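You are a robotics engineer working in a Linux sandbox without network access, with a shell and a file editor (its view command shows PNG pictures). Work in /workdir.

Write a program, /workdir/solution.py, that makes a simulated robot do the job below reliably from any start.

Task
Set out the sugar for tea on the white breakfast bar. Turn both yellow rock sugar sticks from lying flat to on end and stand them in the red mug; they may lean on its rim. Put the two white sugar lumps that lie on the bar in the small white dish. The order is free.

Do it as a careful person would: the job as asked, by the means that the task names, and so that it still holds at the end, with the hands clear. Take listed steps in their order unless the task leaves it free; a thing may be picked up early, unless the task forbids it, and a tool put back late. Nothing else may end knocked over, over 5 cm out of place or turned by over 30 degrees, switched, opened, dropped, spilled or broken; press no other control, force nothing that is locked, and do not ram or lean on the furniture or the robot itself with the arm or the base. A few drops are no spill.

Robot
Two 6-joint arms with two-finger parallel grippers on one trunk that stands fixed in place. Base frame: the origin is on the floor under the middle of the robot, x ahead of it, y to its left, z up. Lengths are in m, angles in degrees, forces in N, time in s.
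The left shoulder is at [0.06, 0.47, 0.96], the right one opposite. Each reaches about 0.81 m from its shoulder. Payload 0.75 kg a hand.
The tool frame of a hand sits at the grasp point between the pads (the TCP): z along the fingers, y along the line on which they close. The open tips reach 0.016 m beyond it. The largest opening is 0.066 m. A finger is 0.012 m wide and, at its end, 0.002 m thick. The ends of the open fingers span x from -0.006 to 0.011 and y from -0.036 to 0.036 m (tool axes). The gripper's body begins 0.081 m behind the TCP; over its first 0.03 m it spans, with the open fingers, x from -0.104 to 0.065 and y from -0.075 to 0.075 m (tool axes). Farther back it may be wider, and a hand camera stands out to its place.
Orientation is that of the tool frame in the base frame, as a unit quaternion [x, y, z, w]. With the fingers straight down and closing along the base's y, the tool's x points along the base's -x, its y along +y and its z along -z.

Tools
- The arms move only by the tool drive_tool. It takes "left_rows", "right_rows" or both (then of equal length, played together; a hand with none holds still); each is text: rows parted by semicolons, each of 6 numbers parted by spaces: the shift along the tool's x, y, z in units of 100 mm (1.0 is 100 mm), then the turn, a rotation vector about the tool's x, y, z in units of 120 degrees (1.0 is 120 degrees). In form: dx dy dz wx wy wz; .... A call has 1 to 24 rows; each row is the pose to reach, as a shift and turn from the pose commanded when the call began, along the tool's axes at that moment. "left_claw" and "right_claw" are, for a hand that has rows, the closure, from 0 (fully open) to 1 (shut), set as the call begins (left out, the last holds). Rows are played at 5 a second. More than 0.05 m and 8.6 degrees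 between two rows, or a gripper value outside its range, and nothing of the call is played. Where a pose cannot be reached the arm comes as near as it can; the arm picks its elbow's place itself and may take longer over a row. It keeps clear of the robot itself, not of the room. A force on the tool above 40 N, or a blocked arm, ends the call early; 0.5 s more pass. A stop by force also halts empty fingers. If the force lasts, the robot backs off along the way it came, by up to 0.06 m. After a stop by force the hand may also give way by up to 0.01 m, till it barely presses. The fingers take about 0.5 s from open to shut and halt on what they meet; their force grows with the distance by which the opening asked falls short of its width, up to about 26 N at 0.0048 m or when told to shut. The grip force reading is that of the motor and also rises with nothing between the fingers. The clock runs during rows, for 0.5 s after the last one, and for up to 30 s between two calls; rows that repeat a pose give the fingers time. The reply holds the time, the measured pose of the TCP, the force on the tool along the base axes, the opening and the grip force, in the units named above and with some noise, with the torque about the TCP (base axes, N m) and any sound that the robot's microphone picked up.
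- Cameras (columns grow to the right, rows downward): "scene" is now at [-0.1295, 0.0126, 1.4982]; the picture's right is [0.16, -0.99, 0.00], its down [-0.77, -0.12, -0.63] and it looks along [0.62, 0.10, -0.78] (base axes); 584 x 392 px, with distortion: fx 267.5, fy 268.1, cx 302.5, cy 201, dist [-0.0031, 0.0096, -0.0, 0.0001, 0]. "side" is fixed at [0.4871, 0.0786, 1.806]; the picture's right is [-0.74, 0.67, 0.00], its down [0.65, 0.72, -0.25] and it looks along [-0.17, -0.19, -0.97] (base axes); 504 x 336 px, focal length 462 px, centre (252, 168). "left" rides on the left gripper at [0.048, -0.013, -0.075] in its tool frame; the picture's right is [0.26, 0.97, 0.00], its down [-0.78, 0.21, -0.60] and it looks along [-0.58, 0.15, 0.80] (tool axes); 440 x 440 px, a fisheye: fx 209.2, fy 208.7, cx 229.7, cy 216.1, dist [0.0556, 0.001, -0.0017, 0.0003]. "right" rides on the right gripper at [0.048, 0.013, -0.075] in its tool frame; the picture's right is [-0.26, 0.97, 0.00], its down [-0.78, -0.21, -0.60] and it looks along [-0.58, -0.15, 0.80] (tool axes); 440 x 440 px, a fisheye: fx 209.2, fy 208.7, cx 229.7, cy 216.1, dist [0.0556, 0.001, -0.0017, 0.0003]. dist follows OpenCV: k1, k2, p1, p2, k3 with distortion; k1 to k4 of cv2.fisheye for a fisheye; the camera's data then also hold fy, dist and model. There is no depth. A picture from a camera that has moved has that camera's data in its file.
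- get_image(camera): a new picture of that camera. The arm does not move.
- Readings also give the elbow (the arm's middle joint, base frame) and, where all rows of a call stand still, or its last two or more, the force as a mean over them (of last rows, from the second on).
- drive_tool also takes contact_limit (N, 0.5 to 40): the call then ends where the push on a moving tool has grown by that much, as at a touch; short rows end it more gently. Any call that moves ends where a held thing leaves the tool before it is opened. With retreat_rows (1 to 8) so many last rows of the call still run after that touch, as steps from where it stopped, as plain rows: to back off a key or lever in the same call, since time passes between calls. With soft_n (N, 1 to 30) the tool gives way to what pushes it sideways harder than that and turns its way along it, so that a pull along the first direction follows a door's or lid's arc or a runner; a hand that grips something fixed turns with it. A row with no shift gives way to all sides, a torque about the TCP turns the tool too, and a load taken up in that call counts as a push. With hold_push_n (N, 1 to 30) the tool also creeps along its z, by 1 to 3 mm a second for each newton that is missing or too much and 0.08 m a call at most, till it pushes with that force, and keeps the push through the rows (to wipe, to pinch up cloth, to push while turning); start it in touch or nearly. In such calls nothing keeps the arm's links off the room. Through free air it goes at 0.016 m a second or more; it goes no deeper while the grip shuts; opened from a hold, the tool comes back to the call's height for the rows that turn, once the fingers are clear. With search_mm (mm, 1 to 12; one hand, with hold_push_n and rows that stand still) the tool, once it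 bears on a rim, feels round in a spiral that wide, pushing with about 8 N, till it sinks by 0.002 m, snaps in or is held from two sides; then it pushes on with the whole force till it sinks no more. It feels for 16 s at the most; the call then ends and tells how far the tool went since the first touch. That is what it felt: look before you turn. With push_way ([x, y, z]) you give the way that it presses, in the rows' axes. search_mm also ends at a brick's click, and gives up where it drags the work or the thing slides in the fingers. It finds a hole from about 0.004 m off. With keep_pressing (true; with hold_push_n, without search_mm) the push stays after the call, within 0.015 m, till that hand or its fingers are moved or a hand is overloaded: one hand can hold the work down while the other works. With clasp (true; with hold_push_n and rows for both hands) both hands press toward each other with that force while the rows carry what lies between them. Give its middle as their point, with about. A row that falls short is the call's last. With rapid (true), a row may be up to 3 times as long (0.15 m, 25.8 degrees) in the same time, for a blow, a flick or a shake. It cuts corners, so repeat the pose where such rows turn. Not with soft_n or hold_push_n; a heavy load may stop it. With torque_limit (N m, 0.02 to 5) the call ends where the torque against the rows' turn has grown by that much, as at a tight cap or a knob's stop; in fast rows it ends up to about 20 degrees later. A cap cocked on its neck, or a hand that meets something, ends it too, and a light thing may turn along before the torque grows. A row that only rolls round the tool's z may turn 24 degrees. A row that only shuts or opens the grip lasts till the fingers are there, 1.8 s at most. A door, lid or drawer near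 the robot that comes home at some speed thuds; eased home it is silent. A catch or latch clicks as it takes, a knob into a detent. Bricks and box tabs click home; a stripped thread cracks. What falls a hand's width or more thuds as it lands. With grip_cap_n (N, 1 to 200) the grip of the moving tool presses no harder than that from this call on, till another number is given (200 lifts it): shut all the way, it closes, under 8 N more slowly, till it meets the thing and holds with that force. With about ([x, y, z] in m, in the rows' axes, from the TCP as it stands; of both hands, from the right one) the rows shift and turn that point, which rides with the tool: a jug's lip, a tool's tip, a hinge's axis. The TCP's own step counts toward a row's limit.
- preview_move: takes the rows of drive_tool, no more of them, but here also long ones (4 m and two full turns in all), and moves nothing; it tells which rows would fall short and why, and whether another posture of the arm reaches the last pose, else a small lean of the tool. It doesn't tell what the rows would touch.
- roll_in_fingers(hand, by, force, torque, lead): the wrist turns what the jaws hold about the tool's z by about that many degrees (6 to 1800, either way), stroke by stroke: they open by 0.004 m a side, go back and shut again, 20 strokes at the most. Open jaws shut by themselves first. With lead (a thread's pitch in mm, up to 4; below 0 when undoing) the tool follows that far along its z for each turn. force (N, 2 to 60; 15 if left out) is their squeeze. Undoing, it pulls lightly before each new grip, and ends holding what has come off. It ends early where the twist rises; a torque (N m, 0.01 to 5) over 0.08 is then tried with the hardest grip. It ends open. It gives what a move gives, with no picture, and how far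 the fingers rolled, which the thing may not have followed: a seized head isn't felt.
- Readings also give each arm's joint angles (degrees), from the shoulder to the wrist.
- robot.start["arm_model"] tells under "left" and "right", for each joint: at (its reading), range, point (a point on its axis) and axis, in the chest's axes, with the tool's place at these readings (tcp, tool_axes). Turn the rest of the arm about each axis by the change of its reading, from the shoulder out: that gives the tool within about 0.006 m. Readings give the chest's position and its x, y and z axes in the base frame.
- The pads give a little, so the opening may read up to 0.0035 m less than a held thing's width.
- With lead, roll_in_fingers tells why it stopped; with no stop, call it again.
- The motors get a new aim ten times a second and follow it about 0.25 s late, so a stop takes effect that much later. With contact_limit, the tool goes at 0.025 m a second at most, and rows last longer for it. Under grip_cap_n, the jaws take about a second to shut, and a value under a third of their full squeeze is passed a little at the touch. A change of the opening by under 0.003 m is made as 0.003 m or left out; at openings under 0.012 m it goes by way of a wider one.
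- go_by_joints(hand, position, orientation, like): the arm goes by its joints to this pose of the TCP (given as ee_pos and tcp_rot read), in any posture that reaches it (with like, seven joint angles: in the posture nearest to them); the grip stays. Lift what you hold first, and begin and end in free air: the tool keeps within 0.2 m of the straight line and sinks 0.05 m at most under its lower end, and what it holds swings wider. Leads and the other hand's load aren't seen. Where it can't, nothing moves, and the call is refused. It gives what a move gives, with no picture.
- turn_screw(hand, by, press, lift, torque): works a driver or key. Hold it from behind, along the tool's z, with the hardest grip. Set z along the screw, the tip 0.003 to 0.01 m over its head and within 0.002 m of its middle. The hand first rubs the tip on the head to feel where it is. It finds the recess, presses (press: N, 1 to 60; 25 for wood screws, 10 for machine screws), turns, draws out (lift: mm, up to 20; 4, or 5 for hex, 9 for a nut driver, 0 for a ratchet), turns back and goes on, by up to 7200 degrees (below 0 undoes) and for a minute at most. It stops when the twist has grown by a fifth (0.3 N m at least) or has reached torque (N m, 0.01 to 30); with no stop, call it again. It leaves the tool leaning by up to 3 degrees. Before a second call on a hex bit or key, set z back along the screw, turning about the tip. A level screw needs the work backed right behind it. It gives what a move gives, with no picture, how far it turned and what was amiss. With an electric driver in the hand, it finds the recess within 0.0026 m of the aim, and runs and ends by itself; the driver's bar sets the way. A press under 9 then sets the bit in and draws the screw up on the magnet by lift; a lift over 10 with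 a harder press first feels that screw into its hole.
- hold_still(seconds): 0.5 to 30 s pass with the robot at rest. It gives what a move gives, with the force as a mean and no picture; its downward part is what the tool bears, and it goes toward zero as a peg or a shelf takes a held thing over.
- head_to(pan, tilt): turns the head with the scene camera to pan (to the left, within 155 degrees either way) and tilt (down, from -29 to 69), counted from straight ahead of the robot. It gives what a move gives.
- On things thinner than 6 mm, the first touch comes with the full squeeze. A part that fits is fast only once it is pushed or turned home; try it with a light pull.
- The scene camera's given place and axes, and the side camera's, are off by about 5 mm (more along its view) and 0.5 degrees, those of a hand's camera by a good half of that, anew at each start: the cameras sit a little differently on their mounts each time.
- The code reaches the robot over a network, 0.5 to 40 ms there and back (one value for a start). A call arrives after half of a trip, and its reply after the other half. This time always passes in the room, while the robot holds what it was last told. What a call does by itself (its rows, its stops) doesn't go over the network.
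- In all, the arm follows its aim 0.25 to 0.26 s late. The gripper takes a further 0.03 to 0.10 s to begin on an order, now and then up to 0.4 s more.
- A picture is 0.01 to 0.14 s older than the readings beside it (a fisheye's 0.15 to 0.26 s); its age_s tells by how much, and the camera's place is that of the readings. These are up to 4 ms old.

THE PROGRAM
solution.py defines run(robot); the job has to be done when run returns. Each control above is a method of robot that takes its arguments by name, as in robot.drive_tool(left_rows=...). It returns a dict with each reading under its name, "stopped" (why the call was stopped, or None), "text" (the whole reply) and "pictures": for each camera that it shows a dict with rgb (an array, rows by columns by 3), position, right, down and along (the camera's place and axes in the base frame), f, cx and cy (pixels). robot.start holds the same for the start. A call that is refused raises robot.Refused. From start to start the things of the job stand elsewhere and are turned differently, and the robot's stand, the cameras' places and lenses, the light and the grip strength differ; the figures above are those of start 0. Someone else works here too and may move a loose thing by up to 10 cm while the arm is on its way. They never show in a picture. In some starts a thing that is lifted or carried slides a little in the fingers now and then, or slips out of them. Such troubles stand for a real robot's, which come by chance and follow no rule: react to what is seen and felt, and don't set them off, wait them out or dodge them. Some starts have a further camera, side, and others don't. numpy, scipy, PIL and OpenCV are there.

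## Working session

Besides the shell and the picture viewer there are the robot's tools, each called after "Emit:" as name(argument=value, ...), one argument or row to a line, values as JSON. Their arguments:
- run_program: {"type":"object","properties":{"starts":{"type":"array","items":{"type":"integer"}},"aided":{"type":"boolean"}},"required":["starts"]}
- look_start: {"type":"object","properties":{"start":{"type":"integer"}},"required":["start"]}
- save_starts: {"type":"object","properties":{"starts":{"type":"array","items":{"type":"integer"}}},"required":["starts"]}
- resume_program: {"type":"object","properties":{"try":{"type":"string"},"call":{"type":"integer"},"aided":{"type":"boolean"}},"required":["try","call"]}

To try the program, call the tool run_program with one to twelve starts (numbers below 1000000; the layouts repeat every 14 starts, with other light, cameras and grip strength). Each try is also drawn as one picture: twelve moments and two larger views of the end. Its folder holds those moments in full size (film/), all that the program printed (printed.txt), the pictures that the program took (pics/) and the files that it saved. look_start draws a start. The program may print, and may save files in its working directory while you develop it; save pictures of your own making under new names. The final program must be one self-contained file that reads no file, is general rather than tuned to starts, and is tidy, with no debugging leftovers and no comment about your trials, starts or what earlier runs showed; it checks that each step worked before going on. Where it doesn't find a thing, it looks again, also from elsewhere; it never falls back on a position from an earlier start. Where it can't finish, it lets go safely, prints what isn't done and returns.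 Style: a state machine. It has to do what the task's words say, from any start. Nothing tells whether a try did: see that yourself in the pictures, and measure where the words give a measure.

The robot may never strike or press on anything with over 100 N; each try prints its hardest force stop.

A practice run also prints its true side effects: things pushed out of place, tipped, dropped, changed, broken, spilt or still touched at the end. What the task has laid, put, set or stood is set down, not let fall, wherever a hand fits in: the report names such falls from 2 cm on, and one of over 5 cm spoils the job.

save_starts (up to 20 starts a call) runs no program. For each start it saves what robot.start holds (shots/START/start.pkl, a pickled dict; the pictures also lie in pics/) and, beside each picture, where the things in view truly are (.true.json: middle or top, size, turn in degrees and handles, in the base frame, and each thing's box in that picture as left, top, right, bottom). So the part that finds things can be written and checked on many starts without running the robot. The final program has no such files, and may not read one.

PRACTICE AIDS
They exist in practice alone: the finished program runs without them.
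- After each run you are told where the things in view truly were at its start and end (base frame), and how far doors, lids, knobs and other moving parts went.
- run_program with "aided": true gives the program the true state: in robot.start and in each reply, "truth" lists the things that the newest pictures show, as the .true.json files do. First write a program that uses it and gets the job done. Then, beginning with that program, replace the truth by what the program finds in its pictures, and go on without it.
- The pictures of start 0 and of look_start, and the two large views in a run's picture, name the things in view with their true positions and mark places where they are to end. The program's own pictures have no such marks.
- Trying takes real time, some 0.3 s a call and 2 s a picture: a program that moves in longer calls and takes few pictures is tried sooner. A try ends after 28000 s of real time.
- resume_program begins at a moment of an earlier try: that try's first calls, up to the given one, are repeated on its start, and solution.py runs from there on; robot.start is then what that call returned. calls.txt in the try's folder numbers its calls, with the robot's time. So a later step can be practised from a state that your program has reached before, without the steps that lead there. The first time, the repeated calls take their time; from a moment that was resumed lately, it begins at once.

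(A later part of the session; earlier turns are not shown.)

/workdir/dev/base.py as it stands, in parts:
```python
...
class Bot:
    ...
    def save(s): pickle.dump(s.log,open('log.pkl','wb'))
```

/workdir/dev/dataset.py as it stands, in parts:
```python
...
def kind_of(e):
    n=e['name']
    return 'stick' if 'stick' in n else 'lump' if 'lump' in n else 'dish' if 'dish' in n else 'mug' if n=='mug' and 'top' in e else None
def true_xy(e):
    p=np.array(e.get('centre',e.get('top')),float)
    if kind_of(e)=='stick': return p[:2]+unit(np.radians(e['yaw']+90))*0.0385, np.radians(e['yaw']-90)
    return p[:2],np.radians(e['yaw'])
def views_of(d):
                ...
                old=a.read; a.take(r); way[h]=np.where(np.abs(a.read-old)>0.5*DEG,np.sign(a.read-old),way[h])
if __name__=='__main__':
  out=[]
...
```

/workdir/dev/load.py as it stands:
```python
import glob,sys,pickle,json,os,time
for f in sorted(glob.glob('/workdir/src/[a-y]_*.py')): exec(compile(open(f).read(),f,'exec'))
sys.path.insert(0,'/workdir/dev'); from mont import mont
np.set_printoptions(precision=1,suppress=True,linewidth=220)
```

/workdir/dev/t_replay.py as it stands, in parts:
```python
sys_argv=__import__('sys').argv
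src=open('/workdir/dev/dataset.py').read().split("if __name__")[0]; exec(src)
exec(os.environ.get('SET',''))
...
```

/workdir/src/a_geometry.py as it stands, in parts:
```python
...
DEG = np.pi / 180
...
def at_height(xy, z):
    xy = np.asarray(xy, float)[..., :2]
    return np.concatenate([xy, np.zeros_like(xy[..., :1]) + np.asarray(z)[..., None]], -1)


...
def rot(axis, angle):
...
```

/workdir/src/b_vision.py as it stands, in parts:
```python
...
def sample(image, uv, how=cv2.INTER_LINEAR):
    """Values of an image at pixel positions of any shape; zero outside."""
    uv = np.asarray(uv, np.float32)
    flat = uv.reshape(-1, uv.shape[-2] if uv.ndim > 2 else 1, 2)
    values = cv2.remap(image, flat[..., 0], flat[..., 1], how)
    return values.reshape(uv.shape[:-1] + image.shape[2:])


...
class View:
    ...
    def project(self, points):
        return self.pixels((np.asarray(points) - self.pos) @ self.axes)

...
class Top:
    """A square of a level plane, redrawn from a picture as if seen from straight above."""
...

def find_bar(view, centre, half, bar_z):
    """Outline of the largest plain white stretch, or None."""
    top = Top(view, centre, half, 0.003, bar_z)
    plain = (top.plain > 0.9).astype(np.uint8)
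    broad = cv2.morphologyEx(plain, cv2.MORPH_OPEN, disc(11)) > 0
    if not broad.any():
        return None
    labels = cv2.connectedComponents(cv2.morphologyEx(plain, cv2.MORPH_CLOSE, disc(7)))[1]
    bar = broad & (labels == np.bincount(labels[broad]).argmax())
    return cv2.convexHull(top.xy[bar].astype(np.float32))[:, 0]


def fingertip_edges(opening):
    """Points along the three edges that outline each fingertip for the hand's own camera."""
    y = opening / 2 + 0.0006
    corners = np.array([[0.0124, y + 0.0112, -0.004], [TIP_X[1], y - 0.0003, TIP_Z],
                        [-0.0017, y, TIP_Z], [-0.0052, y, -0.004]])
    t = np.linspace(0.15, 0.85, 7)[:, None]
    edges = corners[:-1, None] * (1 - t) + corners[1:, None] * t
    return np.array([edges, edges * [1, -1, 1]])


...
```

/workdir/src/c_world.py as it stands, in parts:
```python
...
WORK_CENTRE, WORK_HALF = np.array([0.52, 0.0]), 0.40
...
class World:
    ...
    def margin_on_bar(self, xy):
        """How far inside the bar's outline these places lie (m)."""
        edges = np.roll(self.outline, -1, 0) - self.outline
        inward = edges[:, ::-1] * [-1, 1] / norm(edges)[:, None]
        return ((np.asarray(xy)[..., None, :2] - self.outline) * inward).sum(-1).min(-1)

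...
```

View /tmp/m.png

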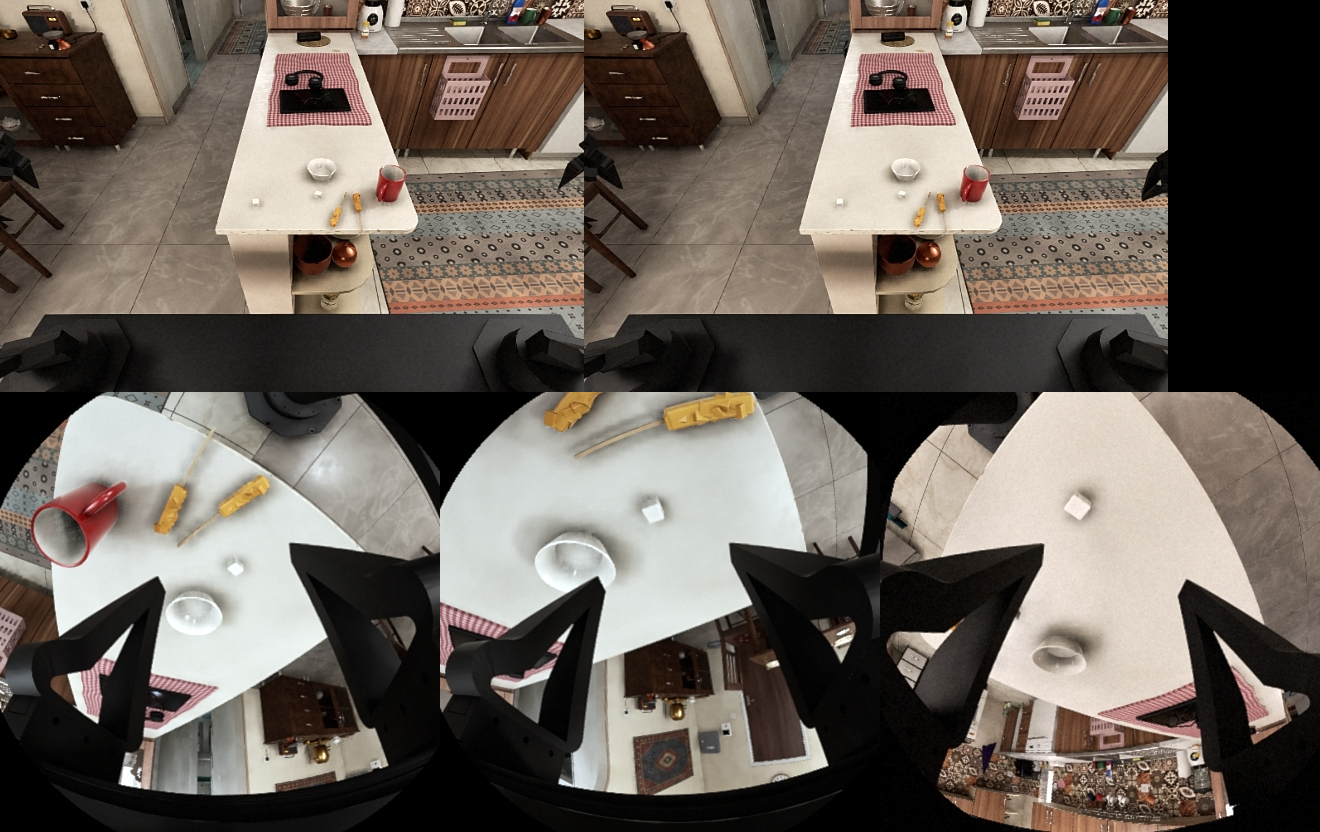

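```bash
cd /workdir && cat > dev/t_bar.py <<'E'
src=open('/workdir/dev/dataset.py').read().split("if __name__")[0]; exec(src)
from PIL import Image
exec(os.environ.get('SET',''))
ims=[]
for d in sys.argv[1:]:
    for W,v,k,nxt,truth,way,arms in views_of(d):
        if v.hand: continue
        o=find_bar(v,WORK_CENTRE,WORK_HALF+0.1,0.895); W.outline=o
        top=Top(v,WORK_CENTRE,0.5,0.003,0.895); im=(np.clip(top.rgb*0.8,0,1)*255).astype(np.uint8); im[top.plain>0.9,0]//=2
        cv2.polylines(im,[np.round((o-top.origin)/top.step).astype(np.int32)],True,(255,0,255))
        T=[true_xy(e)[0] for e in truth if kind_of(e)]
        im=np.ascontiguousarray(im.transpose(1,0,2)[::-1,::-1][20:290,50:300])
        cv2.putText(im,d[5:]+' %.0f'%(W.margin_on_bar(np.array(T)).min()*1000),(1,12),0,0.5,(0,255,0),1,cv2.LINE_AA); ims.append(im)
        break
ims+=[ims[0]*0]*(-len(ims)%6)
Image.fromarray(np.vstack([np.hstack(ims[i:i+6]) for i in range(0,len(ims),6)])).save('/tmp/m.png')
E
OMP_NUM_THREADS=1 python3 dev/t_bar.py runs/014* runs/015* runs/016_start2*
```

```text
(no output)
```

View /tmp/m.png

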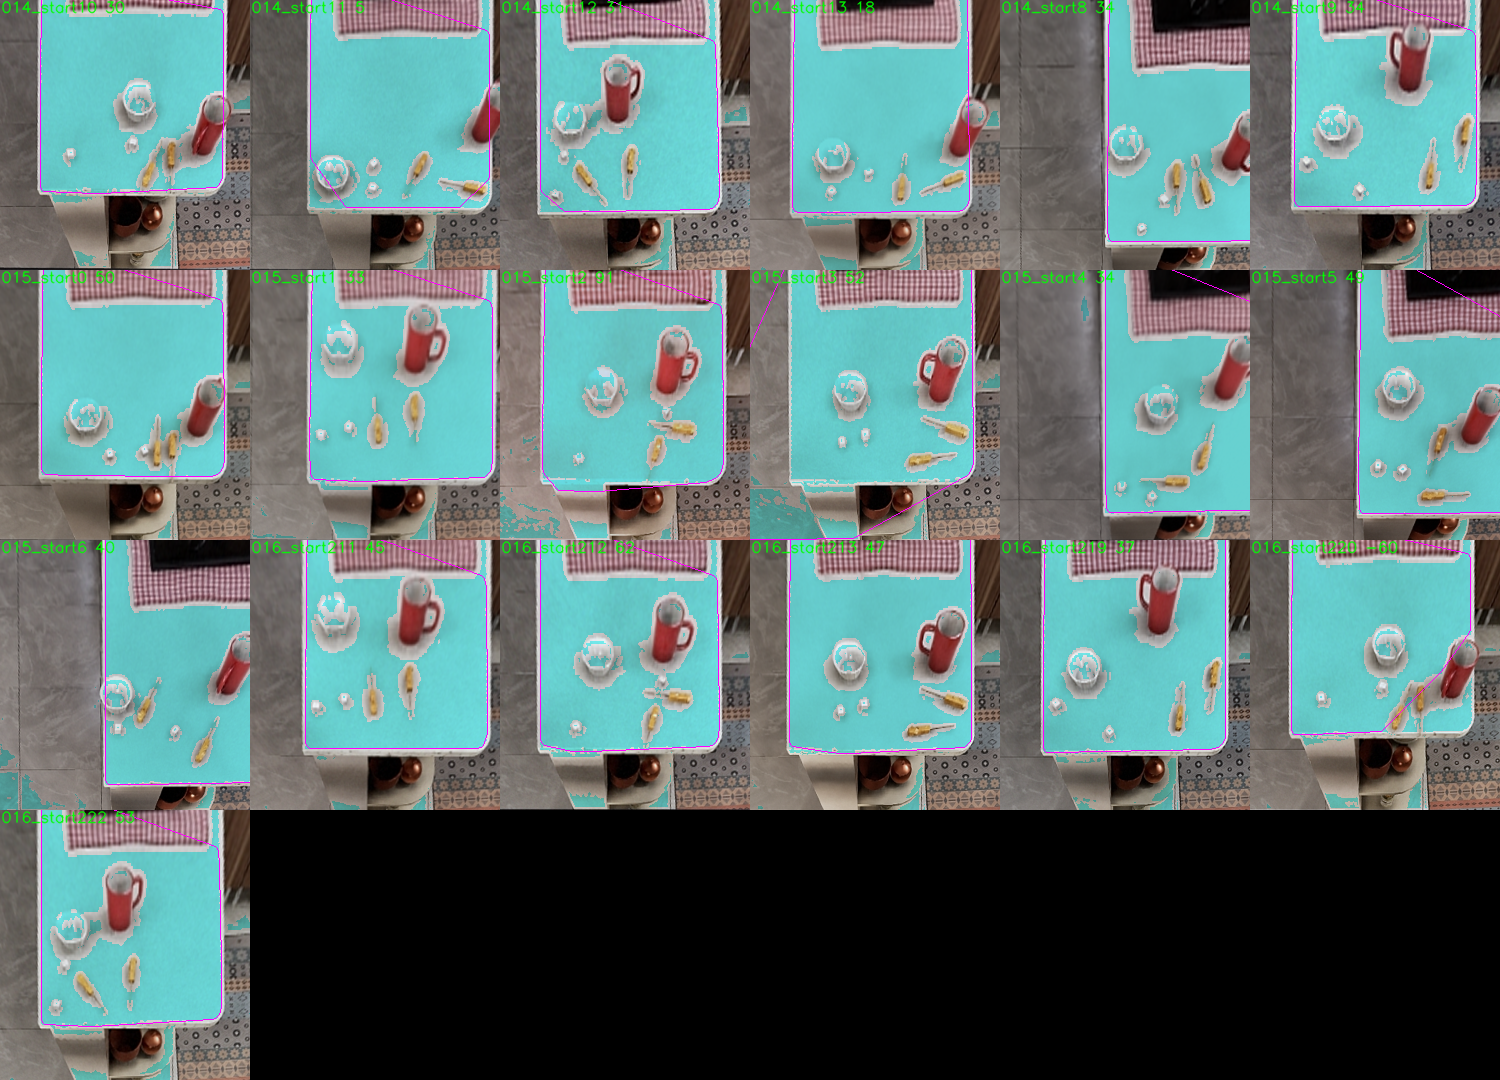

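```bash
cd /workdir && python3 - <<'E'
s=open('src/b_vision.py').read()
a=s.index('def find_bar'); b=s.index('def fingertip_edges')
s=s[:a]+'''def best_span(values):
    """The run of values with the largest sum."""
    sums = np.r_[0, np.cumsum(values)]
    end = (sums - np.minimum.accumulate(sums)).argmax()
    return slice(sums[:end + 1].argmin(), end)


def find_bar(view, centre, half, bar_z):
    """Corners of the rectangle that holds most plain white and least else, or None."""
    step, options = 0.004, []
    ticks = np.arange(-half, half + step / 2, step)
    for turn in rot(2, np.arange(-30, 30) * DEG)[:, :2, :2]:
        xy = centre + np.stack(np.meshgrid(ticks, ticks, indexing="ij"), -1) @ turn.T
        votes = 2 * sample(view.plain, view.project(at_height(xy, bar_z)))[:-1, :-1] - 1
        rows = np.abs(ticks[:-1]) < 0.2
        for _ in range(2):
            columns = best_span(votes[rows].sum(0))
            rows = best_span(votes[:, columns].sum(1))
        corners = xy[[rows.start, rows.stop, rows.stop, rows.start], [columns.start] * 2 + [columns.stop] * 2]
        options.append((votes[rows, columns].sum() * step ** 2, corners))
    area, corners = max(options, key=lambda option: option[0])
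    return corners if area > 0.04 else None


'''+s[b:]
open('src/b_vision.py','w').write(s)
E
time OMP_NUM_THREADS=1 python3 dev/t_bar.py runs/014* runs/015* runs/016_start2*; cat dev/t_scene.py | head -40
```

```text
exec(open('/workdir/dev/load.py').read())
rows={k:[] for k in('mug','dish','lump','stick')}; t0=time.time(); n=0
for d in sorted(os.listdir('shots'),key=int):
    s=pickle.load(open(f'shots/{d}/start.pkl','rb')); v=View(s['pictures']['scene']); n+=1
    T=[t for t in json.load(open(f'shots/{d}/pics/000_scene.true.json'))['things'] if 'centre' in t]
    c=np.array([0.52,-0.05]); h=0.36
    F=find_ring('mug',v,c,h,.895)+find_ring('dish',v,c,h,.895)+find_lumps(v,c,h,.895)+find_sticks(v,c,h,.895); used=set()
    for t in T:
        k=t['name'].split()[-1]; p=np.array(t['centre'][:2]); H={'mug':.085,'dish':.031,'lump':.015,'stick':.008}[k]
        if k=='mug': p=p-unit(t['yaw']*DEG)*0.0195
        if k=='stick': p=p+unit((t['yaw']+90)*DEG)*0.0385
        r={'mug':.04,'dish':.05,'lump':.018,'stick':.035}[k]; vis=Top(v,p,r,0.002,.895+H).ok.mean()
        f=[f for f in F if f.kind==k and norm(f.xy-p)<0.025]
        if f:
            f=f[0]; used.add(id(f)); bad=k=='stick' and abs(wrap(f.yaw-(t['yaw']-90)*DEG))>0.15
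            if vis>0.97: rows[k].append(f.score)
            if (vis>0.97 and not f.sure) or (bad and f.sure): print(d,k,'unsure' if not f.sure else 'WRONG YAW','%.2f'%f.score,len(f.outline))
        elif vis>0.9: print(d,k,'MISSED vis %.2f'%vis)
    for f in F:
        if id(f) not in used and f.sure and (f.kind!='lump' or f.score>0.83): print(d,'false',f.kind,'%.2f'%f.score,f.sure,f.xy.round(2).tolist())
for k,r in rows.items(): print(k,len(r),np.percentile(r,[0,3,10,25,50])*100)
print((time.time()-t0)/n)
real	0m29.977s
user	0m26.490s
sys	0m0.944s
```

View /tmp/m.png

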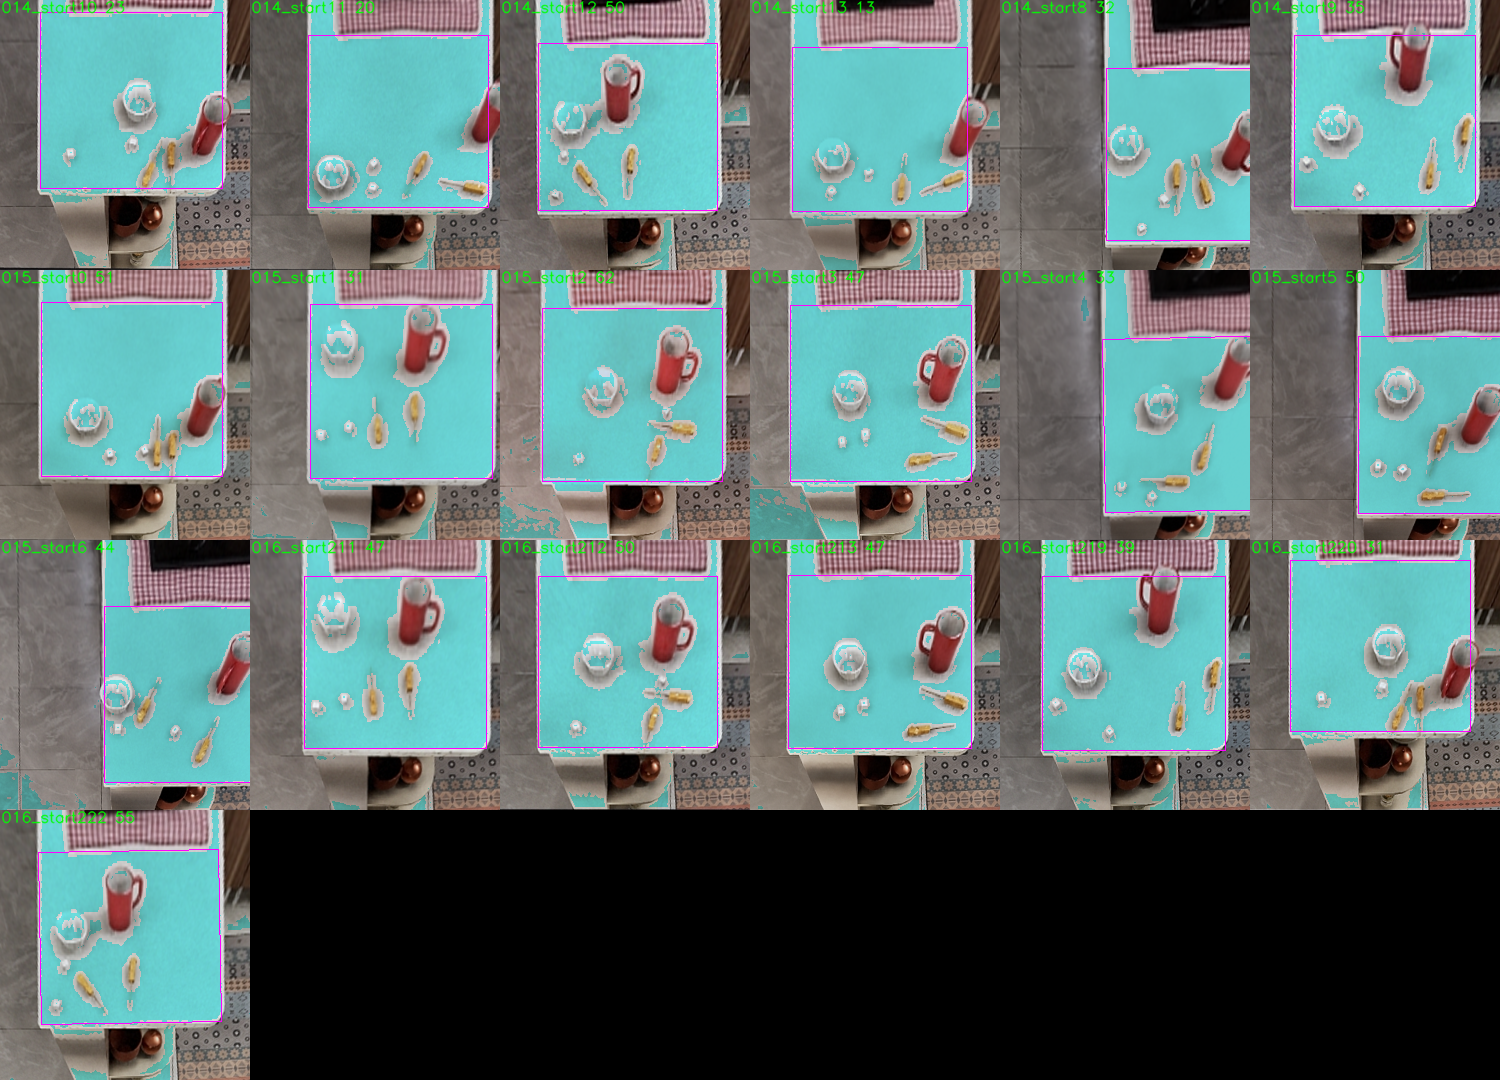

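```bash
cd /workdir && ls && cat dev/build.sh && dev/build.sh && wc -l solution.py src/*.py
```

```text
dev
old
pics
runs
shots
solution.py
src
start0
#!/bin/sh
cd /workdir
if [ "$1" = final ]; then cat src/[a-y]_*.py > solution.py; else cat src/[a-y]_*.py dev/wrap.py > solution.py; fi
python3 -c "import ast;ast.parse(open('solution.py').read())" && wc -l solution.py
2081 solution.py
  2081 solution.py
   167 src/a_geometry.py
   507 src/b_vision.py
   377 src/c_world.py
   163 src/d_arm.py
   435 src/e_plan.py
   369 src/f_job.py
  4099 total
```

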